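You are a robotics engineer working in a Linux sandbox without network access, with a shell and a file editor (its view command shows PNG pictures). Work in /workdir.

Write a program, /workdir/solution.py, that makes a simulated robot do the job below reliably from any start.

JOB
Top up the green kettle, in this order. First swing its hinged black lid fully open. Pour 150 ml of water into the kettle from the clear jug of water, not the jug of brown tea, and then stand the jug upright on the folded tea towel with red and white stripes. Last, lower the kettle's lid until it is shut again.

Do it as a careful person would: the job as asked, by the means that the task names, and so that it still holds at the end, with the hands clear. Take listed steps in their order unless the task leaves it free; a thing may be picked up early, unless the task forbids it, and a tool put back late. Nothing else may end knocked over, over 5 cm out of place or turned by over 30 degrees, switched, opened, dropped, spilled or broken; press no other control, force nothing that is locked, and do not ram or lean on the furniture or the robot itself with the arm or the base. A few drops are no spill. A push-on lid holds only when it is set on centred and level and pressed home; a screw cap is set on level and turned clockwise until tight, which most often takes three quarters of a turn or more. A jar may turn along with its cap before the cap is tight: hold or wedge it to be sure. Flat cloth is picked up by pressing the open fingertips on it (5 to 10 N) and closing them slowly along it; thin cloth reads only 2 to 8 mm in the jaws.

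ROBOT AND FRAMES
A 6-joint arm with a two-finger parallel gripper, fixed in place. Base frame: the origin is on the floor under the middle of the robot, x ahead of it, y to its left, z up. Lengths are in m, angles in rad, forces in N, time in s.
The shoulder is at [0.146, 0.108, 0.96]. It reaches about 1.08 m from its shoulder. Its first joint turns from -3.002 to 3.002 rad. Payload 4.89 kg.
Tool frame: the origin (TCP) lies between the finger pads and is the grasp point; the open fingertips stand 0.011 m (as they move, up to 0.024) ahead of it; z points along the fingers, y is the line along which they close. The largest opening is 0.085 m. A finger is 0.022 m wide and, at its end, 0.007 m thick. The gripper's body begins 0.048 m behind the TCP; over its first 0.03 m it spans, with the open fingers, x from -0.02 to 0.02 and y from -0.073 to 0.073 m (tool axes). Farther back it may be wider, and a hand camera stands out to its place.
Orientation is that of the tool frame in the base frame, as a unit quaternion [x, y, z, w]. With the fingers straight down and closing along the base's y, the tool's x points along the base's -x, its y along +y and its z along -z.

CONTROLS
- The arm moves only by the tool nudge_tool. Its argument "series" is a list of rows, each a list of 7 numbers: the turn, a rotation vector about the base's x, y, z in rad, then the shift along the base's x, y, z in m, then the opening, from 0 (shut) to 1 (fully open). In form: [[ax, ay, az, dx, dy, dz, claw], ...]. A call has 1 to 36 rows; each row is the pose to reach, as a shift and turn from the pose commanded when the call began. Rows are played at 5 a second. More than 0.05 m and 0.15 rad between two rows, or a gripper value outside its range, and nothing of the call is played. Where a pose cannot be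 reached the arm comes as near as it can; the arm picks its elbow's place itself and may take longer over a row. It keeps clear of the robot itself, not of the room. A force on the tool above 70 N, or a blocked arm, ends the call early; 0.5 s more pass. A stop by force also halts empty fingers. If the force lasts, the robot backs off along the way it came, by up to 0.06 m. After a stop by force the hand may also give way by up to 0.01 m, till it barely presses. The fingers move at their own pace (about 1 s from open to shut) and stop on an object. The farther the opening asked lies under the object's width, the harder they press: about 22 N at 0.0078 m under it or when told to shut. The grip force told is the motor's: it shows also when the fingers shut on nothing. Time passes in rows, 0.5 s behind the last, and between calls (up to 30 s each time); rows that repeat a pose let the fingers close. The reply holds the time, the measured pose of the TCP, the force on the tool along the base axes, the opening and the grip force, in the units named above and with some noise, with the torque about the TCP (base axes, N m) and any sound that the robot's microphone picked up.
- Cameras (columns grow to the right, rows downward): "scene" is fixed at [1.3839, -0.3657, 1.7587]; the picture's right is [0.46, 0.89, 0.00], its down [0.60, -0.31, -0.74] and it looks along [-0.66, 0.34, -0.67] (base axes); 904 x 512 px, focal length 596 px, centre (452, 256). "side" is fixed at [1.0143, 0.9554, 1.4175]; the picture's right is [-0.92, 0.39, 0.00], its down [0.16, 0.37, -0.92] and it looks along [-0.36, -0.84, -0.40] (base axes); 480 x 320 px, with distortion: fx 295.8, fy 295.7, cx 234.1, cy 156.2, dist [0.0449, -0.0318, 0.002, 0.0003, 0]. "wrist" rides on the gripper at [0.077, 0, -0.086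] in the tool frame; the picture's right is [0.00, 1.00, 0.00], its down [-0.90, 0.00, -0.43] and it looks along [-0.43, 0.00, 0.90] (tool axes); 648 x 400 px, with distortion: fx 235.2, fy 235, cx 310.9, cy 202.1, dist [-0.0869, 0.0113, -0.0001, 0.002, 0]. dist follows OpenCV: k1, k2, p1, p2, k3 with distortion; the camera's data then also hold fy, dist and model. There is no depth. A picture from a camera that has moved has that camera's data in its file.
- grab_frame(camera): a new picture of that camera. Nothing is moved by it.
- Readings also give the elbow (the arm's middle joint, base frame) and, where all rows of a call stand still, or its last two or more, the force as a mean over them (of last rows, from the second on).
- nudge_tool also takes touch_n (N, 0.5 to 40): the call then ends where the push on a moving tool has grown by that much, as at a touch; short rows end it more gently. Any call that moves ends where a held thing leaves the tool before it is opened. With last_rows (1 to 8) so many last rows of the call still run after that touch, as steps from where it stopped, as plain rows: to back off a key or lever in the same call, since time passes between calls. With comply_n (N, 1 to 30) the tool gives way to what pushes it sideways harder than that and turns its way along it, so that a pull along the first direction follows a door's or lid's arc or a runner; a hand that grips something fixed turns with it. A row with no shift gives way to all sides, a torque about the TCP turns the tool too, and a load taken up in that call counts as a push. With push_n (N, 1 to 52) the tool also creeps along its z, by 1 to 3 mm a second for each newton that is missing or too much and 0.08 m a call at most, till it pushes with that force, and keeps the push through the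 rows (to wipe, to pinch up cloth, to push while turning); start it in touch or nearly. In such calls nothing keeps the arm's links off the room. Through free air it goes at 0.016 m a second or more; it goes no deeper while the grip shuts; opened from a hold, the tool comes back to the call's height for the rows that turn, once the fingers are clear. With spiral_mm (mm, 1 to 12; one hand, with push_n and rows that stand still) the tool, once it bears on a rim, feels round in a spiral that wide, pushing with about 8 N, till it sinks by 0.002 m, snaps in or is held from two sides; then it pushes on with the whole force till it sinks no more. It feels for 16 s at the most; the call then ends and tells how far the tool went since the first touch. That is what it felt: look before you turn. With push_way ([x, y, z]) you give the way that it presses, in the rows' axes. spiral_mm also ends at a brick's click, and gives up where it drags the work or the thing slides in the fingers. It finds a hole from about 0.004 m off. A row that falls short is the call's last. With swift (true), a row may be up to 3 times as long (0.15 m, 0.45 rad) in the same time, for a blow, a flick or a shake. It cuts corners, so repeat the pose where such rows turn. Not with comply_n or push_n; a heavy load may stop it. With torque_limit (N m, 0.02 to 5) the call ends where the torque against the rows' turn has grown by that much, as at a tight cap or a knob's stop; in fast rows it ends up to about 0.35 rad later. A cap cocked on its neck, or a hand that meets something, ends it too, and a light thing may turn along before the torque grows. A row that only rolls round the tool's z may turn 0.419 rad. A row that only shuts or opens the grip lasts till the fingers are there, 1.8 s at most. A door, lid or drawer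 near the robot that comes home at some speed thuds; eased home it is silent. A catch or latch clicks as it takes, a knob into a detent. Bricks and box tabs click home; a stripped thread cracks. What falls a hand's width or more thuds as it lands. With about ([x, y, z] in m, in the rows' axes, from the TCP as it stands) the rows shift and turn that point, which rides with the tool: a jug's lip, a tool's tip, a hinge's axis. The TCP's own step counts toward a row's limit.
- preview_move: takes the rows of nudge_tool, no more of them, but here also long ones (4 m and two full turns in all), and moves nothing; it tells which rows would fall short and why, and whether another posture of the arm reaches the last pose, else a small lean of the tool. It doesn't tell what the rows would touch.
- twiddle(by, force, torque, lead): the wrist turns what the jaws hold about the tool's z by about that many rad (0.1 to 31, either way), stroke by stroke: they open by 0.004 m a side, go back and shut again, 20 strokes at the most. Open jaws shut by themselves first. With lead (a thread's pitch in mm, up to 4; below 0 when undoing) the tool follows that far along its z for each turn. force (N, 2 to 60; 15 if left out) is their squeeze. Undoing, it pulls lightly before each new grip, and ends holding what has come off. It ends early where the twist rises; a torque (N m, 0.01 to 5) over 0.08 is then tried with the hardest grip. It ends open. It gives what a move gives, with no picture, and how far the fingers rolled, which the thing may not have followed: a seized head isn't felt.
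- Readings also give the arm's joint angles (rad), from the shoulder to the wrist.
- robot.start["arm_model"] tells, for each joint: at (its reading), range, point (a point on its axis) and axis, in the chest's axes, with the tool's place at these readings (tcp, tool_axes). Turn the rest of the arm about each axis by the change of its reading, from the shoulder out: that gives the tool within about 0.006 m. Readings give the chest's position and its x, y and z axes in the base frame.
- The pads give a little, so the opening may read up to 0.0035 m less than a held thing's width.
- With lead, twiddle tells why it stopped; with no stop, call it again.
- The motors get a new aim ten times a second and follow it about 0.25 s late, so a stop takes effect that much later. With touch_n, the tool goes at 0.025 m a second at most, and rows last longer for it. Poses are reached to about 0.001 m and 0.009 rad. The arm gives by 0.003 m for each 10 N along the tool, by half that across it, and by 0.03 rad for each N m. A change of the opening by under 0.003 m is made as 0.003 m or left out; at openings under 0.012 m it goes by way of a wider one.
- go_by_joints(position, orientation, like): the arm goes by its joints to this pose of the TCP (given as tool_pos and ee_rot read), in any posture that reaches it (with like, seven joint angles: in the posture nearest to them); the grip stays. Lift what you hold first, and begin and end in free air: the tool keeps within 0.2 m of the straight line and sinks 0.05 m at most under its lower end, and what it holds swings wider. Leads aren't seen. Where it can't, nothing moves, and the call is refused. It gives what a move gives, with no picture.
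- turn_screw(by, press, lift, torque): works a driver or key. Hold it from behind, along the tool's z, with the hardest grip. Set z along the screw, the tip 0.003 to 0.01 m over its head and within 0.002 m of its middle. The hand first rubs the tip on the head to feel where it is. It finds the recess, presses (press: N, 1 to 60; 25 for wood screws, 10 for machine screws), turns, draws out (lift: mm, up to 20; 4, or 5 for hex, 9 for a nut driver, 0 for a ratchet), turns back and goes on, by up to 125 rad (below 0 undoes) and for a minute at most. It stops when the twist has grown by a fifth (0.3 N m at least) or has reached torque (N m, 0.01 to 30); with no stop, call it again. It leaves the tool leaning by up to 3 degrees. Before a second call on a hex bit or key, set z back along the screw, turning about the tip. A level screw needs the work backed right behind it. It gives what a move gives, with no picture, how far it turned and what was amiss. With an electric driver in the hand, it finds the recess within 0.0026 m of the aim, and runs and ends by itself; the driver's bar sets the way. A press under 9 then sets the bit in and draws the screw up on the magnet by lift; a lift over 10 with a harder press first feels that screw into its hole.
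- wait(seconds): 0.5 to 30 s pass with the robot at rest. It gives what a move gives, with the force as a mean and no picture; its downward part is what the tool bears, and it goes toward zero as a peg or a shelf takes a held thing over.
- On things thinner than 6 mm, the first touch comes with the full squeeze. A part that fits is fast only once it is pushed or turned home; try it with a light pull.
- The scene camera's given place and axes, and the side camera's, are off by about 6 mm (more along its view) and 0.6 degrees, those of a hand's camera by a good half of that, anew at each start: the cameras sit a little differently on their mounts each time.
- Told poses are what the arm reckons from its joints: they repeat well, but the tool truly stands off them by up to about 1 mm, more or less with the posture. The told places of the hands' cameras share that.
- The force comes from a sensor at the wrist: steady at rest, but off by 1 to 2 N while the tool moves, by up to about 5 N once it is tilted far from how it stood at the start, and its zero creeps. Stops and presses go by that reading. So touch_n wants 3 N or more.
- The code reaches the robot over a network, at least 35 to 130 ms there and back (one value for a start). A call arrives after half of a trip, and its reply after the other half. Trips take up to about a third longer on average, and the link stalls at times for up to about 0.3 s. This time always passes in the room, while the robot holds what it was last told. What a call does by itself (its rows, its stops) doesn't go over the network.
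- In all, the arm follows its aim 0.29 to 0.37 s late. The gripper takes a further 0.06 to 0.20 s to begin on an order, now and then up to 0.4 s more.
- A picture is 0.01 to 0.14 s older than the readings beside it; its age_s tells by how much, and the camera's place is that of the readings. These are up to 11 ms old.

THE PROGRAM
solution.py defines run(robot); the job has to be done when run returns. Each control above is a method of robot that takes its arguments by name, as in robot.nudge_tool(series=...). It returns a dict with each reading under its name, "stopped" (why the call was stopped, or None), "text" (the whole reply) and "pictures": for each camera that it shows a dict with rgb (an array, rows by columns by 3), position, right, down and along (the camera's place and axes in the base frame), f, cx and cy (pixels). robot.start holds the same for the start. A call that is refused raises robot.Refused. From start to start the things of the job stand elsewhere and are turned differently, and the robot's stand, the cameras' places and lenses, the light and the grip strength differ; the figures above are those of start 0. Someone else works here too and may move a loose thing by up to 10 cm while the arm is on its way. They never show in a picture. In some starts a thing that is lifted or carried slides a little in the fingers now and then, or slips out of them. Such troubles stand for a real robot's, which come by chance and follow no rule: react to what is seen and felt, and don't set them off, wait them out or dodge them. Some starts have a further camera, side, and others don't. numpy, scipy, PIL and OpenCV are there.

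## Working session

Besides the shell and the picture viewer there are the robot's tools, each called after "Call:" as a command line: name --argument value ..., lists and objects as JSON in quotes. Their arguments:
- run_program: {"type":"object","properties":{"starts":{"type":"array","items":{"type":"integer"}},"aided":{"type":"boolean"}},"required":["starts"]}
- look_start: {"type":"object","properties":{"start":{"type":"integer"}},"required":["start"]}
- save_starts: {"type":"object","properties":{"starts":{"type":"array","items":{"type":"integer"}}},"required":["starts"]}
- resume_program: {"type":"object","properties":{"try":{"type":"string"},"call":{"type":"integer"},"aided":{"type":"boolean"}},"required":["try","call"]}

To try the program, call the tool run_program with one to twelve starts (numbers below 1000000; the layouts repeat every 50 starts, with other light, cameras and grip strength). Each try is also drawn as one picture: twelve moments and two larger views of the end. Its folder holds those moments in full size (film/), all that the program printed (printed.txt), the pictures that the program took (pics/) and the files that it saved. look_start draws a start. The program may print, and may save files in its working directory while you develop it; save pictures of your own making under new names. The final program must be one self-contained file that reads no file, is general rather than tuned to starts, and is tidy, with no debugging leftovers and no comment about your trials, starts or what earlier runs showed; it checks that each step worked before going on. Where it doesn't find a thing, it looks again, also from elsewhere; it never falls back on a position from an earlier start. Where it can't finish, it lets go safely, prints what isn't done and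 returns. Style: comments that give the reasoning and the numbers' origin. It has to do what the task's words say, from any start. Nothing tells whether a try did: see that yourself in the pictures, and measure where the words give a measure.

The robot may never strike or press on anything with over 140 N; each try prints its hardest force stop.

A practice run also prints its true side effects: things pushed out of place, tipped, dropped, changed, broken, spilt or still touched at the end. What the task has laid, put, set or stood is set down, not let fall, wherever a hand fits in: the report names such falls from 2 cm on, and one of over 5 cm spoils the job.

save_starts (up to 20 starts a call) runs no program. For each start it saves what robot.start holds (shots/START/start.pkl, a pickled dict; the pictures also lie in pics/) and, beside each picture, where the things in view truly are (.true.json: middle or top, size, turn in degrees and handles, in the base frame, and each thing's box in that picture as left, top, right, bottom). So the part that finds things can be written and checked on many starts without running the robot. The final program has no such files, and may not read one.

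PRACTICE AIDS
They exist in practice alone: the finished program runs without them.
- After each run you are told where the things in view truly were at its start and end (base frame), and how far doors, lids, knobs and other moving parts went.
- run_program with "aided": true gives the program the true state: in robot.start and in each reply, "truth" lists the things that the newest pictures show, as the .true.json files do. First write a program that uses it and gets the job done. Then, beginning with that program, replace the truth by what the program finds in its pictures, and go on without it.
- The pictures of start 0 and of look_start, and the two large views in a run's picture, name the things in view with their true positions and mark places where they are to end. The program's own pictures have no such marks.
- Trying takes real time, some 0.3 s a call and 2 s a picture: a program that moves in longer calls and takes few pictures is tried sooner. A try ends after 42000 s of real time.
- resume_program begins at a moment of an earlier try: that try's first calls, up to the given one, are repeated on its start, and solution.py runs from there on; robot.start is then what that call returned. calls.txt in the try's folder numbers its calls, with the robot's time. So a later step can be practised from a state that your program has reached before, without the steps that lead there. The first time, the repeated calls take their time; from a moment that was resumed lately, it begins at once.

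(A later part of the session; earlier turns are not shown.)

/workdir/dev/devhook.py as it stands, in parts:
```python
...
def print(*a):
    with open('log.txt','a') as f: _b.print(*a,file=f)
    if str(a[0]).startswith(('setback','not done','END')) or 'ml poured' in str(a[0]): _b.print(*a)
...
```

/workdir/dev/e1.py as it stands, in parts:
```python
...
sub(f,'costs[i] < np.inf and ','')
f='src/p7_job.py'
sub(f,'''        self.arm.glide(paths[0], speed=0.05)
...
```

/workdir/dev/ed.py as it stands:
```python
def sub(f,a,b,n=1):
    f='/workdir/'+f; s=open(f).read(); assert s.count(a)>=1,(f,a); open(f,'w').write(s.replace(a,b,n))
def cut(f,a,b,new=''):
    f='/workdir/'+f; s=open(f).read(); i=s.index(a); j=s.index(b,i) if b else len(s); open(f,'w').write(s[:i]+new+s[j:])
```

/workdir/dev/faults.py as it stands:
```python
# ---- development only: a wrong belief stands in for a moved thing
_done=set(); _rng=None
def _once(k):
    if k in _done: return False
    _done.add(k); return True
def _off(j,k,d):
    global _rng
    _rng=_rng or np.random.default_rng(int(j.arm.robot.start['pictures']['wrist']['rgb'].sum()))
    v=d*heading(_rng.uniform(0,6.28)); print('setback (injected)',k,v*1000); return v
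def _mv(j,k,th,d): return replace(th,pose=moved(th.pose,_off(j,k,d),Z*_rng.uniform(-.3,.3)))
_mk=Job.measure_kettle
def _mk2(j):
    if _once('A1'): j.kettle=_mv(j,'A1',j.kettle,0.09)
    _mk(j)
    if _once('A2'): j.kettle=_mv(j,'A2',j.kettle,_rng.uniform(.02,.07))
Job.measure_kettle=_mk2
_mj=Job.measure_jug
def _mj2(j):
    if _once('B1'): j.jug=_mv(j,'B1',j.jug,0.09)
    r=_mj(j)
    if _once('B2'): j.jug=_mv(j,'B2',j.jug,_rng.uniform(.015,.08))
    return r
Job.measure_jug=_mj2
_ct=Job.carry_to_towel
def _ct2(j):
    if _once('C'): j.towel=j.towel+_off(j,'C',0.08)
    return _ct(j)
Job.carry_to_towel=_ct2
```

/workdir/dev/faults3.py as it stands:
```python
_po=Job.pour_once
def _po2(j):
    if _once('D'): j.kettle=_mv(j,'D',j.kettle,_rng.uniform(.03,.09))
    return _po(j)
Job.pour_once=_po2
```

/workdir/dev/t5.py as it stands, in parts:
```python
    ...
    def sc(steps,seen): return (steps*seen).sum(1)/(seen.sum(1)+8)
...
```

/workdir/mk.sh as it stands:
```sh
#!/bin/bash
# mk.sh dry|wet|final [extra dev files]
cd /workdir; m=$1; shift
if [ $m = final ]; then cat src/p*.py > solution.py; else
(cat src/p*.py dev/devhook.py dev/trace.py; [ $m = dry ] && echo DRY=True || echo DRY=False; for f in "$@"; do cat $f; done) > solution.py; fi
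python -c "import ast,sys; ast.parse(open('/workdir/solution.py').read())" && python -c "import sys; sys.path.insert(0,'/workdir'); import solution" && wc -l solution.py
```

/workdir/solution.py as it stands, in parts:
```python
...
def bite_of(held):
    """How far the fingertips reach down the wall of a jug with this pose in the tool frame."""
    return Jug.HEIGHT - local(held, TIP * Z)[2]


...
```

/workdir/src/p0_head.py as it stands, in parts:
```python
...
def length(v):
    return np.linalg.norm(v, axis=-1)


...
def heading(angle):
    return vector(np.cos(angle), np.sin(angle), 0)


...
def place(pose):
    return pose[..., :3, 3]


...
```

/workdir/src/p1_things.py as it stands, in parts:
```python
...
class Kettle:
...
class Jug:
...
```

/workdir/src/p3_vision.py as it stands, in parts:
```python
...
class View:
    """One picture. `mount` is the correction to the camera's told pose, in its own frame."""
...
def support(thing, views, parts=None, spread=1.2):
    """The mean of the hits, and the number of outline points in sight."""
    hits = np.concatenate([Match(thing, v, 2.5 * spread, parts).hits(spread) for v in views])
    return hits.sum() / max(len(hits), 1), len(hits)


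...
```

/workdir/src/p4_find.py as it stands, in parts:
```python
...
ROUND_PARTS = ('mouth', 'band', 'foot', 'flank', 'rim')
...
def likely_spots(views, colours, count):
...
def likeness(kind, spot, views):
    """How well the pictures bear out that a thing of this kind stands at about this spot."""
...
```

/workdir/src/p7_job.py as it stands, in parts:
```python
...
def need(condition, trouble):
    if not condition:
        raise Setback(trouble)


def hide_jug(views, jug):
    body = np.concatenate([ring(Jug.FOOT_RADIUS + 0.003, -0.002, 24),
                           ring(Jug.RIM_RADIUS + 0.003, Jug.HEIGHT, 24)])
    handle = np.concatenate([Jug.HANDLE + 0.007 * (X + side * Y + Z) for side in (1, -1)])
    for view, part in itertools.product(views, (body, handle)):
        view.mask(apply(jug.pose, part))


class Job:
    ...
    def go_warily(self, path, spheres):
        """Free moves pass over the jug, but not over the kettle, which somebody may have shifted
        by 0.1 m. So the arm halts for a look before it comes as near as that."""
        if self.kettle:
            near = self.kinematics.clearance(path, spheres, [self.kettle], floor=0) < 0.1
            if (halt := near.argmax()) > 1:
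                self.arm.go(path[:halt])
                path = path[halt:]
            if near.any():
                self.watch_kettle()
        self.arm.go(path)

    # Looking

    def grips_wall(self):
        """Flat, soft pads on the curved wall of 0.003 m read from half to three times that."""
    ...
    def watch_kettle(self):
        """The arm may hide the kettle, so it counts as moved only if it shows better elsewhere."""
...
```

Call:
run_program --starts '[20,124,133,171,184,227,235,278]'

```text
start 20: the program ran to its end; ended at 286 s after 216 calls; force stops 0; side effects: none; picture: runs/032_start20/film.png
truly, at the start (base frame, m): kettle lid middle [0.825, -0.202, 1.071], turned to -0.0 degrees (shut 0.0, open 95.0); water jug middle [0.775, 0.078, 0.935], turned -34.0 degrees; kettle middle [0.829, -0.229, 0.967], turned -81.0 degrees; folded tea towel middle [0.849, 0.358, 0.878], turned 56.0 degrees
truly, at the end (base frame, m): kettle lid middle [0.824, -0.202, 1.071], turned to -0.0 degrees (shut 0.0, open 95.0); water jug middle [0.837, 0.368, 0.952], turned 130.0 degrees; kettle middle [0.829, -0.229, 0.967], turned -79.0 degrees; folded tea towel middle [0.849, 0.358, 0.878], turned 56.0 degrees
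truly, parts that move: kettle lid turns from 0 (shut) to 95 (open) degrees: -0 at the start, -0 to 95 on the way, -0 at the end; kettle eighty five degree key slides from 0 (shut) to 3 (open) mm: -0 at the start, -0 to -0 on the way, -0 at the end; peninsula top drawer slides from 0 (shut) to 450 (open) mm: 0 at the start, 0 to 0 on the way, 0 at the end
154 ml poured
END sim 285.5 real 1067

start 124: the program ran to its end; ended at 214 s after 167 calls; force stops 0; side effects: none; picture: runs/032_start124/film.png
truly, at the start (base frame, m): kettle lid middle [0.774, -0.323, 1.071], turned to -0.0 degrees (shut 0.0, open 95.0); water jug middle [0.717, -0.04, 0.935], turned 2.0 degrees; kettle middle [0.78, -0.297, 0.967], turned 77.0 degrees; folded tea towel middle [0.822, 0.137, 0.878], turned 91.0 degrees
truly, at the end (base frame, m): kettle lid middle [0.774, -0.323, 1.071], turned to -0.0 degrees (shut 0.0, open 95.0); water jug middle [0.806, 0.145, 0.952], turned 161.0 degrees; kettle middle [0.779, -0.296, 0.967], turned 78.0 degrees; folded tea towel middle [0.822, 0.137, 0.878], turned 91.0 degrees
truly, parts that move: kettle lid turns from 0 (shut) to 95 (open) degrees: -0 at the start, -0 to 95 on the way, -0 at the end; kettle hundred degree key slides from 0 (shut) to 3 (open) mm: -0 at the start, -0 to -0 on the way, -0 at the end; kettle eighty five degree key slides from 0 (shut) to 3 (open) mm: -0 at the start, -0 to -0 on the way, -0 at the end; kettle forty five degree key slides from 0 (shut) to 3 (open) mm: -0 at the start, -0 to -0 on the way, -0 at the end; peninsula top drawer slides from 0 (shut) to 450 (open) mm: 0 at the start, 0 to 0 on the way, 0 at the end
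153 ml poured
END sim 213.9 real 785

start 133: the program ran to its end; ended at 229 s after 171 calls; force stops 0; side effects: none; picture: runs/032_start133/film.png
truly, at the start (base frame, m): kettle lid middle [0.677, -0.31, 1.071], turned to -0.0 degrees (shut 0.0, open 95.0); water jug middle [0.742, -0.057, 0.935], turned 4.0 degrees; kettle middle [0.697, -0.291, 0.967], turned 44.0 degrees; folded tea towel middle [0.708, 0.226, 0.878], turned 45.0 degrees
truly, at the end (base frame, m): kettle lid middle [0.679, -0.308, 1.071], turned to -0.0 degrees (shut 0.0, open 95.0); water jug middle [0.696, 0.251, 0.952], turned 108.0 degrees; kettle middle [0.698, -0.289, 0.967], turned 45.0 degrees; folded tea towel middle [0.707, 0.225, 0.878], turned 44.0 degrees
truly, parts that move: kettle lid turns from 0 (shut) to 95 (open) degrees: -0 at the start, -0 to 95 on the way, -0 at the end; kettle hundred degree key slides from 0 (shut) to 3 (open) mm: -0 at the start, -0 to -0 on the way, -0 at the end; kettle eighty five degree key slides from 0 (shut) to 3 (open) mm: -0 at the start, -0 to -0 on the way, -0 at the end; kettle forty five degree key slides from 0 (shut) to 3 (open) mm: -0 at the start, -0 to -0 on the way, -0 at the end; peninsula top drawer slides from 0 (shut) to 450 (open) mm: 0 at the start, 0 to 0 on the way, 0 at the end
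148 ml poured
END sim 229.0 real 1111

start 171: the program ran to its end; ended at 220 s after 170 calls; force stops 0; side effects: none; picture: runs/032_start171/film.png
truly, at the start (base frame, m): kettle lid middle [0.666, -0.238, 1.071], turned to -0.0 degrees (shut 0.0, open 95.0); water jug middle [0.717, 0.001, 0.935], turned 147.0 degrees; kettle middle [0.668, -0.265, 0.967], turned -85.0 degrees; folded tea towel middle [0.735, 0.425, 0.878], turned -153.0 degrees
truly, at the end (base frame, m): kettle lid middle [0.667, -0.239, 1.071], turned to -0.0 degrees (shut 0.0, open 95.0); water jug middle [0.751, 0.428, 0.952], turned 18.0 degrees; kettle middle [0.669, -0.266, 0.967], turned -85.0 degrees; folded tea towel middle [0.735, 0.425, 0.878], turned -153.0 degrees
truly, parts that move: kettle lid turns from 0 (shut) to 95 (open) degrees: -0 at the start, -0 to 95 on the way, -0 at the end; kettle hundred degree key slides from 0 (shut) to 3 (open) mm: -0 at the start, -0 to -0 on the way, -0 at the end; kettle eighty five degree key slides from 0 (shut) to 3 (open) mm: -0 at the start, -0 to -0 on the way, -0 at the end; kettle forty five degree key slides from 0 (shut) to 3 (open) mm: -0 at the start, -0 to -0 on the way, -0 at the end
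143 ml poured
END sim 220.3 real 1115

start 184: the program ran to its end; ended at 290 s after 221 calls; force stops 0; side effects: none; picture: runs/032_start184/film.png
truly, at the start (base frame, m): kettle lid middle [0.71, -0.284, 1.071], turned to -0.0 degrees (shut 0.0, open 95.0); water jug middle [0.768, 0.057, 0.935], turned -65.0 degrees; kettle middle [0.73, -0.303, 0.967], turned -44.0 degrees; folded tea towel middle [0.742, 0.469, 0.878], turned 101.0 degrees
truly, at the end (base frame, m): kettle lid middle [0.71, -0.284, 1.071], turned to -0.0 degrees (shut 0.0, open 95.0); water jug middle [0.741, 0.442, 0.952], turned -92.0 degrees; kettle middle [0.73, -0.303, 0.967], turned -43.0 degrees; folded tea towel middle [0.742, 0.469, 0.878], turned 101.0 degrees
truly, parts that move: kettle lid turns from 0 (shut) to 95 (open) degrees: -0 at the start, -0 to 95 on the way, -0 at the end; kettle hundred degree key slides from 0 (shut) to 3 (open) mm: -0 at the start, -0 to -0 on the way, -0 at the end; kettle eighty five degree key slides from 0 (shut) to 3 (open) mm: -0 at the start, -0 to -0 on the way, -0 at the end; kettle forty five degree key slides from 0 (shut) to 3 (open) mm: -0 at the start, -0 to -0 on the way, -0 at the end
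145 ml poured
END sim 289.6 real 1072

start 227: the program ran to its end; ended at 219 s after 163 calls; force stops 0; side effects: none; picture: runs/032_start227/film.png
truly, at the start (base frame, m): kettle lid middle [0.769, -0.299, 1.071], turned to -0.0 degrees (shut 0.0, open 95.0); water jug middle [0.805, 0.073, 0.935], turned -138.0 degrees; kettle middle [0.761, -0.273, 0.967], turned 108.0 degrees; folded tea towel middle [0.826, 0.56, 0.878], turned 92.0 degrees
truly, at the end (base frame, m): kettle lid middle [0.769, -0.298, 1.071], turned to -0.0 degrees (shut 0.0, open 95.0); water jug middle [0.789, 0.548, 0.952], turned 153.0 degrees; kettle middle [0.761, -0.272, 0.967], turned 107.0 degrees; folded tea towel middle [0.825, 0.559, 0.878], turned 93.0 degrees
truly, parts that move: kettle lid turns from 0 (shut) to 95 (open) degrees: -0 at the start, -0 to 95 on the way, -0 at the end; kettle hundred degree key slides from 0 (shut) to 3 (open) mm: -0 at the start, -0 to -0 on the way, -0 at the end; kettle eighty five degree key slides from 0 (shut) to 3 (open) mm: -0 at the start, -0 to -0 on the way, -0 at the end; kettle forty five degree key slides from 0 (shut) to 3 (open) mm: -0 at the start, -0 to -0 on the way, -0 at the end
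144 ml poured
END sim 219.1 real 1132

start 235: the program ran to its end; ended at 320 s after 256 calls; force stops 0; side effects: none; picture: runs/032_start235/film.png
truly, at the start (base frame, m): kettle lid middle [0.726, -0.267, 1.071], turned to -0.0 degrees (shut 0.0, open 95.0); water jug middle [0.803, -0.008, 0.935], turned -175.0 degrees; kettle middle [0.751, -0.256, 0.967], turned 24.0 degrees; folded tea towel middle [0.815, 0.519, 0.878], turned 171.0 degrees
truly, at the end (base frame, m): kettle lid middle [0.728, -0.267, 1.071], turned to -0.0 degrees (shut 0.0, open 95.0); water jug middle [0.776, 0.521, 0.952], turned 150.0 degrees; kettle middle [0.752, -0.255, 0.967], turned 27.0 degrees; folded tea towel middle [0.815, 0.519, 0.878], turned 171.0 degrees
truly, parts that move: kettle lid turns from 0 (shut) to 95 (open) degrees: -0 at the start, -0 to 95 on the way, -0 at the end; kettle hundred degree key slides from 0 (shut) to 3 (open) mm: -0 at the start, -0 to -0 on the way, -0 at the end; kettle eighty five degree key slides from 0 (shut) to 3 (open) mm: -0 at the start, -0 to -0 on the way, -0 at the end; kettle forty five degree key slides from 0 (shut) to 3 (open) mm: -0 at the start, -0 to -0 on the way, -0 at the end
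152 ml poured
END sim 319.5 real 1145

start 278: the program ran to its end; ended at 224 s after 164 calls; force stops 0; side effects: none; picture: runs/032_start278/film.png
truly, at the start (base frame, m): kettle lid middle [0.78, -0.219, 1.071], turned to -0.0 degrees (shut 0.0, open 95.0); water jug middle [0.794, -0.034, 0.935], turned -122.0 degrees; kettle middle [0.78, -0.246, 0.967], turned -90.0 degrees; folded tea towel middle [0.858, 0.3, 0.878], turned -139.0 degrees
truly, at the end (base frame, m): kettle lid middle [0.78, -0.218, 1.071], turned to -0.0 degrees (shut 0.0, open 95.0); water jug middle [0.848, 0.273, 0.952], turned -121.0 degrees; kettle middle [0.78, -0.245, 0.967], turned -91.0 degrees; folded tea towel middle [0.858, 0.3, 0.878], turned -139.0 degrees
truly, parts that move: kettle lid turns from 0 (shut) to 95 (open) degrees: -0 at the start, -0 to 95 on the way, -0 at the end; kettle hundred degree key slides from 0 (shut) to 3 (open) mm: -0 at the start, -0 to -0 on the way, -0 at the end; kettle eighty five degree key slides from 0 (shut) to 3 (open) mm: -0 at the start, -0 to -0 on the way, -0 at the end; kettle forty five degree key slides from 0 (shut) to 3 (open) mm: -0 at the start, -0 to -0 on the way, -0 at the end
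151 ml poured
END sim 223.8 real 1068
```

```bash
cd /workdir && cat > dev/wk.py <<'E'
import os; os.environ['OMP_NUM_THREADS']=os.environ['OPENBLAS_NUM_THREADS']='1'
import sys,glob,pickle,types
exec(''.join(open(f).read() for f in sorted(glob.glob('/workdir/src/p*.py'))))
np.set_printoptions(precision=2,suppress=True,linewidth=200)
rng=np.random.default_rng(0)
for d in sys.argv[1:]:
  for w in sorted(glob.glob(d+'/w[0-9]*.pkl')):
    W=pickle.load(open(w,'rb')); views=[]
    for n in range(W['first'],W['last']+1):
        f=glob.glob(d+f'/f{n:02d}_*.pkl')
        if not f: continue
        (name,P),=pickle.load(open(f[0],'rb'))['pictures'].items(); P['rgb']=cv2.imdecode(np.frombuffer(P['png'],np.uint8),1)
        views.append(View(P,W['width'],W['mount']) if name=='wrist' else View(P))
    if len(views)<2: continue
    if W['jug'] is not None: hide_jug(views[:1],Jug(W['jug']))
    spot=place(W['pose']); here=likeness(Kettle,spot,views)
    sp=likely_spots(views,kettle_colours,5); sc=np.array([likeness(Kettle,s,views) for s in sp]); ds=length(sp-spot)
    wrong=[likeness(Kettle,spot+r*heading(rng.uniform(0,6.28)),views) for r in (.04,.06,.08,.1)]
    best=sc.max(initial=0); ok=len(sc) and ds[sc.argmax()]<.03
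    det=[bool(ok and h<.65 and best>=max(.55,h+.15)) for h in wrong]
    print(d.split('start')[-1],w[-8:-4],'J' if W['jug'] is not None else '-',support(Kettle(W['pose'],W['state']),views[:1],ROUND_PARTS)[1],f'here {here:.2f}','cands',[f'{s:.2f}@{x*1e3:.0f}' for s,x in zip(sc,ds)],'wrong',np.array(wrong),'det',sum(det),flush=True)
E
ls runs/032_start20 | wc -l; (python dev/wk.py runs/032_start{20,124,133,171} > /tmp/wk1.txt &  python dev/wk.py runs/032_start{184,227,235,278} > /tmp/wk2.txt; wait); cat /tmp/wk?.txt | awk '{n++; s+=$NF} END {print n, s/4/n}'; cat /tmp/wk?.txt | awk '$NF<4 || $6<0.62 || $3=="J"' | cut -c1-150; grep -hE "measure Kettle|lid_stroke" runs/032_start235/log.txt | cut -c1-100
```

```text
129
146 0.958904
20 w019 - 33 here 0.42 cands ['0.43@3', '0.23@320', '0.24@124'] wrong [0.2  0.14 0.1  0.17] det 0
20 w023 - 98 here 0.58 cands ['0.58@3'] wrong [0.23 0.17 0.19 0.13] det 4
20 w048 J 0 here 0.59 cands ['0.59@10'] wrong [0.2  0.21 0.2  0.21] det 4
20 w056 J 14 here 0.76 cands ['0.76@2'] wrong [0.22 0.21 0.2  0.14] det 4
20 w079 - 13 here 0.52 cands ['0.52@13', '0.32@539', '0.26@330', '0.15@859', '0.16@827'] wrong [0.19 0.2  0.16 0.15] det 0
124 w023 - 96 here 0.59 cands ['0.59@4'] wrong [0.32 0.2  0.21 0.18] det 4
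124 w041 J 57 here 0.79 cands ['0.78@2'] wrong [0.32 0.21 0.33 0.25] det 4
124 w047 J 99 here 0.69 cands ['0.67@2', '0.24@431'] wrong [0.29 0.19 0.18 0.21] det 4
133 w013 - 107 here 0.59 cands ['0.70@13', '0.28@345'] wrong [0.25 0.17 0.18 0.22] det 4
133 w044 J 66 here 0.74 cands ['0.76@3'] wrong [0.2  0.22 0.16 0.2 ] det 4
133 w050 J 36 here 0.83 cands ['0.45@14', '0.27@446', '0.21@443'] wrong [0.23 0.14 0.18 0.17] det 0
133 w062 - 99 here 0.60 cands ['0.60@3'] wrong [0.23 0.16 0.21 0.16] det 4
171 w044 J 109 here 0.82 cands ['0.83@9'] wrong [0.26 0.15 0.16 0.21] det 4
171 w050 J 96 here 0.77 cands ['0.76@9'] wrong [0.13 0.17 0.21 0.19] det 4
184 w022 - 30 here 0.54 cands ['0.30@395', '0.34@400', '0.23@334', '0.29@450', '0.21@453'] wrong [0.14 0.16 0.14 0.16] det 0
184 w051 J 20 here 0.77 cands ['0.30@396', '0.69@9', '0.25@443', '0.29@341', '0.33@276'] wrong [0.24 0.28 0.19 0.19] det 4
184 w059 J 23 here 0.65 cands ['0.37@396', '0.62@19', '0.29@444', '0.31@343'] wrong [0.22 0.24 0.19 0.16] det 4
184 w082 - 9 here 0.51 cands ['0.37@27', '0.39@442', '0.29@333'] wrong [0.19 0.15 0.16 0.16] det 0
227 w023 - 100 here 0.60 cands ['0.60@4'] wrong [0.24 0.24 0.23 0.22] det 4
227 w038 J 126 here 0.74 cands ['0.73@3'] wrong [0.44 0.24 0.22 0.16] det 4
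227 w044 J 82 here 0.83 cands ['0.82@3'] wrong [0.24 0.21 0.19 0.19] det 4
235 w070 J 99 here 0.67 cands ['0.73@11', '0.21@419'] wrong [0.15 0.12 0.22 0.14] det 4
235 w076 J 147 here 0.78 cands ['0.75@3'] wrong [0.25 0.16 0.14 0.1 ] det 4
235 w099 - 10 here 0.58 cands ['0.24@447', '0.15@436', '0.29@322', '0.47@16'] wrong [0.12 0.28 0.24 0.15] det 0
278 w023 - 101 here 0.61 cands ['0.61@5'] wrong [0.3  0.13 0.18 0.2 ] det 4
278 w038 J 31 here 0.81 cands ['0.80@5'] wrong [0.3  0.21 0.19 0.22] det 4
278 w044 J 87 here 0.87 cands ['0.87@5'] wrong [0.26 0.19 0.2  0.2 ] det 4
[31s f16] measure Kettle at [ 727.   -266.22  870.11] yaw 24.5 tilt 0.0 lid -0.6 sup ['0.75/253', '0
  lid_stroke 0.3s hold -1>60 el [65.29 75.86]
[69s f29] measure Kettle at [ 729.04 -266.76  869.46] yaw 26.7 tilt 0.0 lid 58.3 sup ['0.79/294', '0
  lid_stroke 0.3s push 58>97 el [10. 10.]
[105s f42] measure Kettle at [ 728.82 -266.76  869.31] yaw 26.9 tilt 0.0 lid 92.5 sup ['0.73/230', '
  lid_stroke 0.3s push 92>97 el [20. 20.]
[138s f55] measure Kettle at [ 728.97 -266.91  868.73] yaw 26.0 tilt 0.0 lid 95.3 sup ['0.76/225', '
[233s f91] measure Kettle at [ 728.95 -267.18  868.58] yaw 26.2 tilt 0.0 lid 93.4 sup ['0.71/313', '
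  lid_stroke 0.3s push 93>60 el [60. 60.]
[271s f106] measure Kettle at [ 728.93 -266.92  869.53] yaw 26.3 tilt 0.0 lid 58.3 sup ['0.66/271', 
  lid_stroke 0.0s hold 58>-2 el [75.53 64.11]
[312s f119] measure Kettle at [ 728.19 -266.46  870.41] yaw 27.0 tilt 0.0 lid -0.7 sup ['0.69/275', 
```

```bash
cd /workdir && ./mk.sh wet dev/faults.py dev/faults3.py
```

```text
1778 solution.py
```

Call:
run_program --starts '[74,83,73,75,79,81,88,89]'

```text
start 74: the program ran to its end; ended at 553 s after 424 calls; force stops 0; side effects: none; picture: runs/033_start74/film.png
truly, at the start (base frame, m): kettle lid middle [0.774, -0.323, 1.071], turned to -0.0 degrees (shut 0.0, open 95.0); water jug middle [0.717, -0.04, 0.935], turned 2.0 degrees; kettle middle [0.78, -0.297, 0.967], turned 77.0 degrees; folded tea towel middle [0.822, 0.137, 0.878], turned 91.0 degrees
truly, at the end (base frame, m): kettle lid middle [0.775, -0.321, 1.071], turned to -0.0 degrees (shut 0.0, open 95.0); water jug middle [0.802, 0.129, 0.952], turned -160.0 degrees; kettle middle [0.78, -0.294, 0.967], turned 79.0 degrees; folded tea towel middle [0.822, 0.137, 0.878], turned 91.0 degrees
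truly, parts that move: kettle lid turns from 0 (shut) to 95 (open) degrees: -0 at the start, -0 to 95 on the way, -0 at the end; kettle hundred degree key slides from 0 (shut) to 3 (open) mm: -0 at the start, -0 to -0 on the way, -0 at the end; kettle eighty five degree key slides from 0 (shut) to 3 (open) mm: -0 at the start, -0 to -0 on the way, -0 at the end; kettle forty five degree key slides from 0 (shut) to 3 (open) mm: -0 at the start, -0 to -0 on the way, -0 at the end; peninsula top drawer slides from 0 (shut) to 450 (open) mm: 0 at the start, 0 to 0 on the way, 0 at the end
setback (injected) A1 [-67.62 -59.39   0.  ]
setback: the kettle has been moved
setback (injected) A2 [-10.1  -26.57   0.  ]
setback: the kettle has been moved
setback (injected) B1 [ 89.08 -12.81   0.  ]
setback: the jug is not where it was seen
setback (injected) B2 [-37.74  53.27   0.  ]
setback: the jug is not where it was measured
setback (injected) D [ 47.48 -46.71   0.  ]
setback: the kettle has been moved
149 ml poured
setback (injected) C [ 8.15 79.58  0.  ]
END sim 552.8 real 1798

start 83: the program ran to its end; ended at 458 s after 380 calls; force stops 0; side effects: none; picture: runs/033_start83/film.png
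truly, at the start (base frame, m): kettle lid middle [0.677, -0.31, 1.071], turned to -0.0 degrees (shut 0.0, open 95.0); water jug middle [0.742, -0.057, 0.935], turned 4.0 degrees; kettle middle [0.697, -0.291, 0.967], turned 44.0 degrees; folded tea towel middle [0.708, 0.226, 0.878], turned 45.0 degrees
truly, at the end (base frame, m): kettle lid middle [0.679, -0.307, 1.071], turned to -0.0 degrees (shut 0.0, open 95.0); water jug middle [0.702, 0.247, 0.952], turned 112.0 degrees; kettle middle [0.699, -0.288, 0.967], turned 45.0 degrees; folded tea towel middle [0.708, 0.226, 0.878], turned 45.0 degrees
truly, parts that move: kettle lid turns from 0 (shut) to 95 (open) degrees: -0 at the start, -0 to 94.8 on the way, -0 at the end; kettle hundred degree key slides from 0 (shut) to 3 (open) mm: -0 at the start, -0 to -0 on the way, -0 at the end; kettle eighty five degree key slides from 0 (shut) to 3 (open) mm: -0 at the start, -0 to -0 on the way, -0 at the end; kettle forty five degree key slides from 0 (shut) to 3 (open) mm: -0 at the start, -0 to -0 on the way, -0 at the end; peninsula top drawer slides from 0 (shut) to 450 (open) mm: 0 at the start, 0 to 0 on the way, 0 at the end
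setback (injected) A1 [ 83.3  -34.07   0.  ]
setback: the kettle has been moved
setback (injected) A2 [ 57.33 -19.32   0.  ]
setback: the kettle has been moved
setback (injected) B1 [-72.72 -53.02   0.  ]
setback: the jug is not where it was seen
setback (injected) B2 [-68.42  -6.08   0.  ]
setback: the jug is not where it was measured
setback (injected) D [-62.56  46.32   0.  ]
setback: the kettle has been moved
153 ml poured
setback (injected) C [-51.39  61.32   0.  ]
END sim 458.1 real 1411

start 73: the program ran to its end; ended at 492 s after 379 calls; force stops 0; side effects: none; picture: runs/033_start73/film.png
truly, at the start (base frame, m): kettle lid middle [0.676, -0.249, 1.071], turned to -0.0 degrees (shut 0.0, open 95.0); water jug middle [0.712, 0.045, 0.935], turned -149.0 degrees; kettle middle [0.683, -0.223, 0.967], turned 75.0 degrees; folded tea towel middle [0.7, 0.292, 0.878], turned -129.0 degrees
truly, at the end (base frame, m): kettle lid middle [0.676, -0.246, 1.071], turned to -0.0 degrees (shut 0.0, open 95.0); water jug middle [0.687, 0.275, 0.952], turned -128.0 degrees; kettle middle [0.683, -0.22, 0.967], turned 75.0 degrees; folded tea towel middle [0.7, 0.292, 0.878], turned -129.0 degrees
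truly, parts that move: kettle lid turns from 0 (shut) to 95 (open) degrees: -0 at the start, -0 to 94.5 on the way, -0 at the end; kettle hundred degree key slides from 0 (shut) to 3 (open) mm: -0 at the start, -0 to -0 on the way, -0 at the end; kettle eighty five degree key slides from 0 (shut) to 3 (open) mm: -0 at the start, -0 to -0 on the way, -0 at the end; kettle forty five degree key slides from 0 (shut) to 3 (open) mm: -0 at the start, -0 to -0 on the way, -0 at the end
setback (injected) A1 [-85.43  28.33   0.  ]
setback: the kettle has been moved
setback (injected) A2 [-59.9 -14.    0. ]
setback: the kettle has been moved
setback (injected) B1 [ 89.28 -11.37   0.  ]
setback: the jug is not where it was seen
setback (injected) B2 [-37.2  -11.61   0.  ]
setback: the jug is not where it was measured
setback (injected) D [ 25.63 -54.25   0.  ]
setback: the kettle has been moved
154 ml poured
setback (injected) C [-69.3   39.97   0.  ]
END sim 492.4 real 1591

start 75: the program ran to its end; ended at 473 s after 358 calls; force stops 0; side effects: none; picture: runs/033_start75/film.png
truly, at the start (base frame, m): kettle lid middle [0.729, -0.388, 1.071], turned to -0.0 degrees (shut 0.0, open 95.0); water jug middle [0.781, -0.052, 0.935], turned -133.0 degrees; kettle middle [0.725, -0.361, 0.967], turned 99.0 degrees; folded tea towel middle [0.825, 0.516, 0.878], turned -37.0 degrees
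truly, at the end (base frame, m): kettle lid middle [0.729, -0.387, 1.071], turned to -0.0 degrees (shut 0.0, open 95.0); water jug middle [0.785, 0.503, 0.952], turned 179.0 degrees; kettle middle [0.725, -0.361, 0.967], turned 98.0 degrees; folded tea towel middle [0.825, 0.515, 0.878], turned -37.0 degrees
truly, parts that move: kettle lid turns from 0 (shut) to 95 (open) degrees: -0 at the start, -0 to 95 on the way, -0 at the end; kettle eighty five degree key slides from 0 (shut) to 3 (open) mm: -0 at the start, -0 to -0 on the way, -0 at the end; kettle hundred degree key slides from 0 (shut) to 3 (open) mm: -0 at the start, -0 to -0 on the way, -0 at the end; kettle forty five degree key slides from 0 (shut) to 3 (open) mm: -0 at the start, -0 to -0 on the way, -0 at the end
setback (injected) A1 [81.05 39.13  0.  ]
setback: the kettle has been moved
setback (injected) A2 [44.71 41.96  0.  ]
setback: the kettle has been moved
setback (injected) B1 [ 26.98 -85.86   0.  ]
setback: the jug is not where it was seen
setback (injected) B2 [-49.61 -60.29   0.  ]
setback: the jug is not where it was measured
setback (injected) D [32.95 56.83  0.  ]
setback: the kettle has been moved
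145 ml poured
setback (injected) C [-22.62 -76.74   0.  ]
END sim 473.1 real 1655

start 79: the program ran to its end; ended at 499 s after 434 calls; force stops 0; side effects: none; picture: runs/033_start79/film.png
truly, at the start (base frame, m): kettle lid middle [0.718, -0.097, 1.071], turned to -0.0 degrees (shut 0.0, open 95.0); water jug middle [0.723, 0.075, 0.935], turned -150.0 degrees; kettle middle [0.725, -0.123, 0.967], turned -75.0 degrees; folded tea towel middle [0.741, 0.548, 0.878], turned 146.0 degrees
truly, at the end (base frame, m): kettle lid middle [0.718, -0.098, 1.071], turned to -0.0 degrees (shut 0.0, open 95.0); water jug middle [0.742, 0.524, 0.952], turned -83.0 degrees; kettle middle [0.726, -0.124, 0.967], turned -74.0 degrees; folded tea towel middle [0.741, 0.548, 0.878], turned 146.0 degrees
truly, parts that move: kettle lid turns from 0 (shut) to 95 (open) degrees: -0 at the start, -0 to 95 on the way, -0 at the end; kettle forty five degree key slides from 0 (shut) to 3 (open) mm: -0 at the start, -0 to -0 on the way, -0 at the end; kettle eighty five degree key slides from 0 (shut) to 3 (open) mm: -0 at the start, -0 to -0 on the way, -0 at the end; kettle hundred degree key slides from 0 (shut) to 3 (open) mm: -0 at the start, -0 to -0 on the way, -0 at the end; peninsula top drawer slides from 0 (shut) to 450 (open) mm: 0 at the start, 0 to 0 on the way, 0 at the end
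setback (injected) A1 [-62.04  65.2    0.  ]
setback: the kettle has been moved
setback (injected) A2 [65.62  4.11  0.  ]
setback: the kettle has been moved
setback (injected) B1 [ 8.02 89.64  0.  ]
setback: the jug is not where it was seen
setback (injected) B2 [46.37 52.1   0.  ]
setback: the jug is not where it was measured
setback (injected) D [58.58 -2.95  0.  ]
setback: the kettle has been moved
setback: the jug has slid in the hand
147 ml poured
setback (injected) C [ 74.82 -28.32   0.  ]
END sim 499.2 real 1568

start 81: the program ran to its end; ended at 585 s after 448 calls; force stops 0; side effects: none; picture: runs/033_start81/film.png
truly, at the start (base frame, m): kettle lid middle [0.74, -0.321, 1.071], turned to -0.0 degrees (shut 0.0, open 95.0); water jug middle [0.723, 0.138, 0.935], turned -145.0 degrees; kettle middle [0.734, -0.295, 0.967], turned 103.0 degrees; folded tea towel middle [0.762, 0.353, 0.878], turned 173.0 degrees
truly, at the end (base frame, m): kettle lid middle [0.743, -0.319, 1.071], turned to -0.0 degrees (shut 0.0, open 95.0); water jug middle [0.74, 0.344, 0.952], turned -155.0 degrees; kettle middle [0.735, -0.293, 0.967], turned 107.0 degrees; folded tea towel middle [0.762, 0.353, 0.878], turned 173.0 degrees
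truly, parts that move: kettle lid turns from 0 (shut) to 95 (open) degrees: -0 at the start, -0 to 95 on the way, -0 at the end; kettle hundred degree key slides from 0 (shut) to 3 (open) mm: -0 at the start, -0 to -0 on the way, -0 at the end; kettle eighty five degree key slides from 0 (shut) to 3 (open) mm: -0 at the start, -0 to -0 on the way, -0 at the end; kettle forty five degree key slides from 0 (shut) to 3 (open) mm: -0 at the start, -0 to -0 on the way, -0 at the end; peninsula top drawer slides from 0 (shut) to 450 (open) mm: 0 at the start, 0 to 0 on the way, 0 at the end
setback (injected) A1 [-21.61  87.37   0.  ]
setback: the kettle has been moved
setback (injected) A2 [ 42.64 -48.9    0.  ]
setback: the kettle has been moved
setback (injected) B1 [-64.69 -62.57   0.  ]
setback: the jug is not where it was seen
setback (injected) B2 [11.08 13.87  0.  ]
setback: the jug is not where it was measured
setback (injected) D [57.57 60.47  0.  ]
setback: the kettle has been moved
149 ml poured
setback (injected) C [-64.32  47.57   0.  ]
END sim 584.5 real 1647

start 88: the program ran to its end; ended at 518 s after 330 calls; force stops 0; side effects: none; picture: runs/033_start88/film.png
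truly, at the start (base frame, m): kettle lid middle [0.767, -0.373, 1.071], turned to -0.0 degrees (shut 0.0, open 95.0); water jug middle [0.76, 0.115, 0.935], turned -47.0 degrees; kettle middle [0.741, -0.367, 0.967], turned 168.0 degrees; folded tea towel middle [0.805, 0.319, 0.878], turned 112.0 degrees
truly, at the end (base frame, m): kettle lid middle [0.767, -0.373, 1.071], turned to -0.0 degrees (shut 0.0, open 95.0); water jug middle [0.795, 0.343, 0.952], turned 111.0 degrees; kettle middle [0.74, -0.367, 0.967], turned 168.0 degrees; folded tea towel middle [0.805, 0.319, 0.878], turned 112.0 degrees
truly, parts that move: kettle lid turns from 0 (shut) to 95 (open) degrees: -0 at the start, -0 to 95 on the way, -0 at the end; kettle eighty five degree key slides from 0 (shut) to 3 (open) mm: -0 at the start, -0 to -0 on the way, -0 at the end; kettle forty five degree key slides from 0 (shut) to 3 (open) mm: -0 at the start, -0 to -0 on the way, -0 at the end; kettle hundred degree key slides from 0 (shut) to 3 (open) mm: -0 at the start, -0 to -0 on the way, -0 at the end; peninsula top drawer slides from 0 (shut) to 450 (open) mm: 0 at the start, 0 to 0 on the way, 0 at the end
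setback (injected) A1 [43.91 78.56  0.  ]
setback: the kettle has been moved
setback (injected) A2 [-64.83  -2.7    0.  ]
setback: the kettle has been moved
setback (injected) B1 [ 78.76 -43.55   0.  ]
setback: the jug is not where it was seen
setback (injected) B2 [-29.91  -0.27   0.  ]
setback: the jug is not where it was measured
setback (injected) D [ 8.   39.54  0.  ]
setback: the kettle has been moved
147 ml poured
setback (injected) C [-48.59 -63.55   0.  ]
END sim 518.4 real 1764

start 89: the program ran to its end; ended at 461 s after 351 calls; force stops 0; side effects: none; picture: runs/033_start89/film.png
truly, at the start (base frame, m): kettle lid middle [0.701, -0.282, 1.071], turned to -0.0 degrees (shut 0.0, open 95.0); water jug middle [0.659, -0.045, 0.935], turned 91.0 degrees; kettle middle [0.69, -0.307, 0.967], turned -115.0 degrees; folded tea towel middle [0.748, 0.429, 0.878], turned -110.0 degrees
truly, at the end (base frame, m): kettle lid middle [0.701, -0.285, 1.071], turned to -0.0 degrees (shut 0.0, open 95.0); water jug middle [0.734, 0.406, 0.952], turned -125.0 degrees; kettle middle [0.689, -0.309, 0.967], turned -115.0 degrees; folded tea towel middle [0.748, 0.429, 0.878], turned -110.0 degrees
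truly, parts that move: kettle lid turns from 0 (shut) to 95 (open) degrees: -0 at the start, -0 to 95 on the way, -0 at the end; kettle hundred degree key slides from 0 (shut) to 3 (open) mm: -0 at the start, -0 to -0 on the way, -0 at the end; kettle eighty five degree key slides from 0 (shut) to 3 (open) mm: -0 at the start, -0 to -0 on the way, -0 at the end; kettle forty five degree key slides from 0 (shut) to 3 (open) mm: -0 at the start, -0 to -0 on the way, -0 at the end
setback (injected) A1 [ 9.27 89.52  0.  ]
setback: the kettle has been moved
setback (injected) A2 [ 47.82 -19.42   0.  ]
setback: the kettle has been moved
setback (injected) B1 [-12.09  89.18   0.  ]
setback: the jug is not where it was seen
setback (injected) B2 [-18.97 -53.11   0.  ]
setback: the jug is not where it was measured
setback (injected) D [-50.86 -16.63   0.  ]
setback: the kettle has been moved
146 ml poured
setback (injected) C [ 42.26 -67.93   0.  ]
END sim 460.7 real 1243
```

```bash
cd /workdir && grep -E "inhand|setback|TIP|measure Jug|0.012, 4" runs/033_start79/log.txt | sed -E 's/ sup.*mount [^]]*\]//' | cut -c1-150 | tail -32; cat > dev/faults4.py <<'E'
_off0=_off
def _off(j,k,d):
    global _rng
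    _rng=_rng or np.random.default_rng(1)
    v=np.r_[dict(A1=(85.48,-28.16),A2=(34.72,-30.66),B1=(-84.98,29.65),B2=(-13.07,29.41),D=(58.13,51.12),C=(76.4,-23.73))[k],0]/1000
    print('setback (injected)',k,v*1000); return v
E
./mk.sh wet dev/faults.py dev/faults3.py dev/faults4.py
```

```text
setback (injected) B1 [ 8.02 89.64  0.  ]
setback: the jug is not where it was seen
[170s f79] measure Jug at [742.08  86.   869.27] yaw -149.9 tilt 0.2 [430, 432]
setback (injected) B2 [46.37 52.1   0.  ]
setback: the jug is not where it was measured
[220s f103] measure Jug at [742.03  85.88 869.18] yaw -149.9 tilt 0.2 [429, 435]
[237s f109] inhand 0.80 bite 47.3 tilt 0.4/None w 6.4 ml 421.5
setback (injected) D [58.58 -2.95  0.  ]
[240s f110] inhand 0.81 bite 46.9 tilt 0.9/None w 6.4 ml 418.6
setback: the kettle has been moved
[240s f113] inhand 0.80 bite 46.8 tilt 0.8/None w 6.4 ml 419.9
  glide [0.012, 4] False stopped in row 16: the force on the tool changed b [0.3, 0.5, -4.7] left [ 0.33 -0.03 -8.13]
[295s f135] measure Jug at [742.    86.58 868.99] yaw -151.2 tilt 0.2 [428, 434]
[312s f141] inhand 0.80 bite 47.9 tilt 0.5/None w 6.4 ml 422.2
[315s f142] inhand 0.80 bite 17.1 tilt 1.4/None w 6.4 ml 424.3
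[320s f145] inhand 0.85 bite 14.9 tilt 1.5/None w 6.0 ml 424.2
setback: the jug has slid in the hand
[320s f148] inhand 0.86 bite 15.0 tilt 1.5/None w 6.0 ml 424.1
  glide [0.012, 4] False stopped in row 16: the force on the tool changed b [0.4, 0.3, -5.1] left [ 0.02  0.04 -9.47]
[372s f170] measure Jug at [741.81  86.17 869.2 ] yaw -160.7 tilt 0.1 [432, 430]
[389s f176] inhand 0.79 bite 47.2 tilt 0.5/None w 6.4 ml 422.8
[392s f177] inhand 0.85 bite 46.6 tilt 1.0/None w 6.4 ml 421.3
[396s f180] inhand 0.83 bite 47.0 tilt 0.8/None w 6.4 ml 419.4
[399s f183] inhand 0.81 bite 46.4 tilt 33.3/None w 6.4 ml None
[399s f183] TIP water 422.8 amount 148.0 brim 47.9 peak 62.87 bearing [215.] beyond [6.] beside [0.] gap [14.] short [-12.5   21.65  30.  ]
[408s f184] inhand 0.83 bite 45.1 tilt 0.8/None w 6.4 ml 276.1
setback (injected) C [ 74.82 -28.32   0.  ]
[408s f185] inhand 0.82 bite 45.1 tilt 0.8/None w 6.4 ml 275.2
[415s f188] inhand 0.84 bite 44.2 tilt 0.4/None w 6.4 ml 273.0
[417s f191] inhand 0.85 bite 44.4 tilt 0.2/None w 6.4 ml 270.4
  glide [0.012, 4] False stopped in row 18: the force on the tool changed b [0.8, 0.7, -1.9] left [ -0.16   0.17 -24.26]
[437s f195] measure Jug at [740.19 545.81 885.68] yaw -83.2 tilt 0.1 [276, 271]
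1784 solution.py
```

Call:
run_program --starts '[74]'

```text
start 74: the program ran to its end; ended at 541 s after 427 calls; force stops 0; side effects: none; picture: runs/034_start74/film.png
truly, at the start (base frame, m): kettle lid middle [0.774, -0.323, 1.071], turned to -0.0 degrees (shut 0.0, open 95.0); water jug middle [0.717, -0.04, 0.935], turned 2.0 degrees; kettle middle [0.78, -0.297, 0.967], turned 77.0 degrees; folded tea towel middle [0.822, 0.137, 0.878], turned 91.0 degrees
truly, at the end (base frame, m): kettle lid middle [0.775, -0.321, 1.071], turned to -0.0 degrees (shut 0.0, open 95.0); water jug middle [0.808, 0.12, 0.952], turned -130.0 degrees; kettle middle [0.78, -0.295, 0.967], turned 79.0 degrees; folded tea towel middle [0.822, 0.137, 0.878], turned 91.0 degrees
truly, parts that move: kettle lid turns from 0 (shut) to 95 (open) degrees: -0 at the start, -0 to 95 on the way, -0 at the end; kettle forty five degree key slides from 0 (shut) to 3 (open) mm: -0 at the start, -0 to -0 on the way, -0 at the end; kettle eighty five degree key slides from 0 (shut) to 3 (open) mm: -0 at the start, -0 to -0 on the way, -0 at the end; kettle hundred degree key slides from 0 (shut) to 3 (open) mm: -0 at the start, -0 to -0 on the way, -0 at the end; peninsula top drawer slides from 0 (shut) to 450 (open) mm: 0 at the start, 0 to 0 on the way, 0 at the end
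setback (injected) A1 [ 85.48 -28.16   0.  ]
setback: the kettle has been moved
setback (injected) A2 [ 34.72 -30.66   0.  ]
setback: the kettle has been moved
setback (injected) B1 [-84.98  29.65   0.  ]
setback: the jug is not where it was seen
setback (injected) B2 [-13.07  29.41   0.  ]
setback: the jug is not where it was measured
setback (injected) D [58.13 51.12  0.  ]
setback: the kettle has been moved
143 ml poured
setback (injected) C [ 76.4  -23.73   0.  ]
END sim 541.3 real 1527
```

```bash
cd /workdir && python - <<'E'
import sys; sys.path.insert(0,'dev')
from ed import *
sub('src/p7_job.py','''            if near.any():
                self.watch_kettle()
''','''            if near.any():
                planned_for = self.held
                self.watch_kettle()
                # A longer slide would use up most of the 0.025 m that a way keeps clear.
                need(planned_for is None or bite_of(planned_for) - bite_of(self.held) < 0.018,
                     'the jug has slid in the hand')
''')
E
./mk.sh final; awk 'length>100' solution.py; python -m pyflakes solution.py 2>&1 | head; grep -nE "open\(|pickle|truth|start [0-9]|trial|debug|TODO|import " solution.py; grep -n "#" solution.py | grep -v -- "-----" | cut -c1-150; python dev/mc.py 601 617 | cut -c1-200
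```

```text
1656 solution.py
python3.13: No module named pyflakes
10:import functools
11:import itertools
12:from dataclasses import dataclass, replace
14:import cv2
15:import numpy as np
16:from scipy.ndimage import maximum_filter
17:from scipy.optimize import brentq
18:from scipy.sparse.csgraph import dijkstra
19:from scipy.spatial.transform import Rotation
23:COUNTER = 0.87      # height of the worktop; the fits may correct it by a few mm
32:# Geometry. Everything here also works on stacks of vectors and poses.
131:# The things. Their sizes are measured from close pictures. A thing's frame has its origin under
132:# its axis and x toward its handle.
135:# What a piece of outline looks like: any step in colour, a step with the bright side inward,
136:# or a thin bright line.
166:    state: float = 0.0          # the lid's angle
169:    HEIGHT, BAND = 0.195, 0.135                     # the steel band begins at BAND
171:    LID_RADIUS, LID_UNDER, LID_TOP = 0.062, -0.003, 0.002       # from the hinge, as is BAR
172:    BAR = np.array([-0.083, 0, 0.028])              # the middle of the lid's loop handle
231:    state: float = 0.065        # height at which the water's surface crosses the jug's axis
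279:# The water in the jug
282:POISE = 14 * DEG    # a pour begins and ends this far short of the tilt at which water runs out
283:FLOW = 0.01         # see outflow
332:# Pictures, and fitting a thing's outline to them
335:# Weights for View.hue. Grey has the same GREEN under the room's warm and cool lights.
347:        # Exposure differs between cameras, so the brightest twentieth is scaled to one.
383:        # Beyond these bounds a point is far outside the picture, where the lens model folds back.
398:    padded = np.resize(flat, (len(flat) // 1024 + 1, 1024, 2))      # remap limits a map's sides
411:    FAINT = 0.018       # a step of this share of white is about twice the grain
439:        colour = sample(view.rgb, lines + beside).mean(0)       # the mean tames the grain
488:        # Each point is drawn to the edges near it, while "near" narrows to a pixel.
526:    # The round outline says nothing about a turn about its axis, so the handle stays where it was.
547:    seen &= dry < 0.1       # the kettle, seen through the wall, has 0.15
556:# Finding the things anywhere on the worktop
561:SLIDING = (0.012, 0.012, 0, 0, 0, 0, 0)     # the play of a fit that only centres a thing
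563:REACH = 1.15        # nothing farther from the base's origin could be taken from above
610:        means, seen = [], 1 if view.on_wrist else 0.5       # the arm may hide a fixed camera's view
633:            # Chance alone gives about 0.35 on the mottled worktop. The mouth's bright rim counts
634:            # double, or a shut lid's outline, which runs beside it, would explain it as well.
680:        # Brown and orange things are as much redder than green, but have far less blue.
683:        # Closing over 3.6 cm fills in the white stripes.
698:# The arm: its kinematics, the room that it needs, and its moves
701:WIDE = 0.085        # the jaws' largest opening
702:ASTRIDE = 0.036     # the opening with which the jaws go over the jug's wall
703:TIP = 0.024         # how far nearly shut fingertips stand ahead of the TCP
704:FINGER = 0.007      # a fingertip's thickness
832:        self.pose = self.home                       # as last commanded; rows count from it
835:        self.heard = ''                             # sounds, until somebody clears them
860:                # The commanded pose now lies where the tool got to. The tool's measured turn is
861:                # up to 0.009 rad off the commanded one, so it is taken only if the rows turned.
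873:        count = int(np.ceil(times[-1] / 0.2)) + 3       # rows are played at 5 a second
902:# Planning
905:# The bowls, boxes, jars and glasses around the job's things are not modelled. They are up to
906:# 0.115 m high, so free moves stay above this level.
952:        count = 3 + int(abs(joints[b] - joints[a]) @ [40, 40, 30, 15, 15, 8])   # about 2 cm a step
958:        # The arm may have come to rest closer to a joint's end than it would be sent.
964:    # Checking a leg takes long, so only those on the shortest remaining way are checked.
992:    angles: np.ndarray      # the lid's, for each pose
993:    opening: float          # of the jaws on the way in; a stroke with shut jaws only pushes
1004:        spheres[spheres[:, 3] < 0.005, 3] = 0       # the fingertips are meant to touch
1044:    # Back the fingers out of the lid, along its normal, until their edges only just touch it.
1050:    askew = abs((poses[..., :3, 2] * normals).sum(-1))      # 1 where the fingers point at the face
1065:            spare = -3 * DEG if opening else 6 * DEG        # the first stroke may fall short
1106:    held: np.ndarray        # the jug's pose in the tool frame
1107:    lift: np.ndarray        # the jug's poses, from standing to clear of the clutter
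1108:    leave: np.ndarray       # the empty hand's, from astride the wall to above the rim
1145:    brim: float             # the tilt at which the water reaches the lip
1146:    bearing: float          # the way that the water runs
1147:    beyond: float           # how far the pouring lip is past the middle
1148:    beside: float           # and how far to the left of it
1149:    gap: float              # between the jug's wall and the kettle's rim
1150:    start: np.ndarray = 0   # the upright jug's lip
1151:    short: np.ndarray = 0   # how far the poised jug's lip is from its pouring place
1152:    haste: float = 1        # how much faster the jug tilts than it travels on the way there
1154:    BEYOND = 0.006          # the stream curls back under the lip before it falls
1155:    EARLY = 3 * DEG         # the lip is in place this long before the water reaches it
1158:        # The wall slopes down behind the lip by 90 degrees less the tilt and its 4 of taper.
1214:    # A deep bite holds best, but the inner finger is to stay out of the water.
1222:        # The jug will not sit in the jaws quite as planned, so some more room is asked for here.
1233:# The job
1250:    SHORTFALL = 9.0         # a smaller one is within what a further pour would miss by
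1251:    FIRM_BITE = 0.026       # the pads need 0.01 m of wall to hold the jug level; the rest is spare
1256:        self.kettle = self.jug = self.towel = None      # as last seen standing
1258:        self.kettle_exact = False   # whether the kettle was measured since the last survey
1259:        self.held = None            # the jug's pose in the tool frame, while it is in the hand
1260:        self.lift = None            # the tool's way up, while the gripped jug still stands
1261:        self.firm = False           # whether the last look showed it sitting well there
1262:        self.water = None           # what the jug is taken to hold
1263:        self.water_seen = None      # what the last look showed it to hold, in the hand
1264:        self.filled = None          # what it held before the first pour
1266:    # Getting about
1299:                # A longer slide would use up most of the 0.025 m that a way keeps clear.
1304:    # Looking
1331:            # From here the camera looks down by 40 degrees and the hand clears the open lid.
1388:        # Only water is greener than the dry wall, so this also tells it from tea.
1390:        # Something green behind the dry wall can feign a line, but only above the real one.
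1409:            views, leeway = self.arm.look_fixed(), 0.025    # those cameras may be 2 cm off
1417:    # The lid
1422:            # A shut lid is measured to half a degree, and an unlatched one stands open by 2.5. An
1423:            # open one may read a few degrees low, which is the likelier the more it was pushed.
1427:            # Two degrees past the end make up for the play of the bar in the jaws.
1470:    # Taking the jug and setting it down
1527:    # The water
1554:        self.gauge()        # seen from the same place before and after, errors of the view cancel
1564:        # Too little can be topped up, but too much cannot be taken back, so the aim is a bit low.
1574:            # The jug's weight now turns it the other way in the jaws, so it is measured again.
1589:    # The towel
1601:            if length(towel - self.towel) < 0.025:      # past the jug it is seen no better
1620:    # Setbacks
601 k [ 0.66 -0.33] -83 j [0.64 0.09] 134 333 t [0.78 0.48] h97 pour(190,6,0,24) h-2 arm 172 140 169 laden 30 cpu 5
617 k [ 0.83 -0.18] -135 j [ 0.78 -0.02] -170 354 t [0.83 0.33] h97 pour(120,6,-8,24) h-2 arm 172 59 169 laden 34 cpu 7
```

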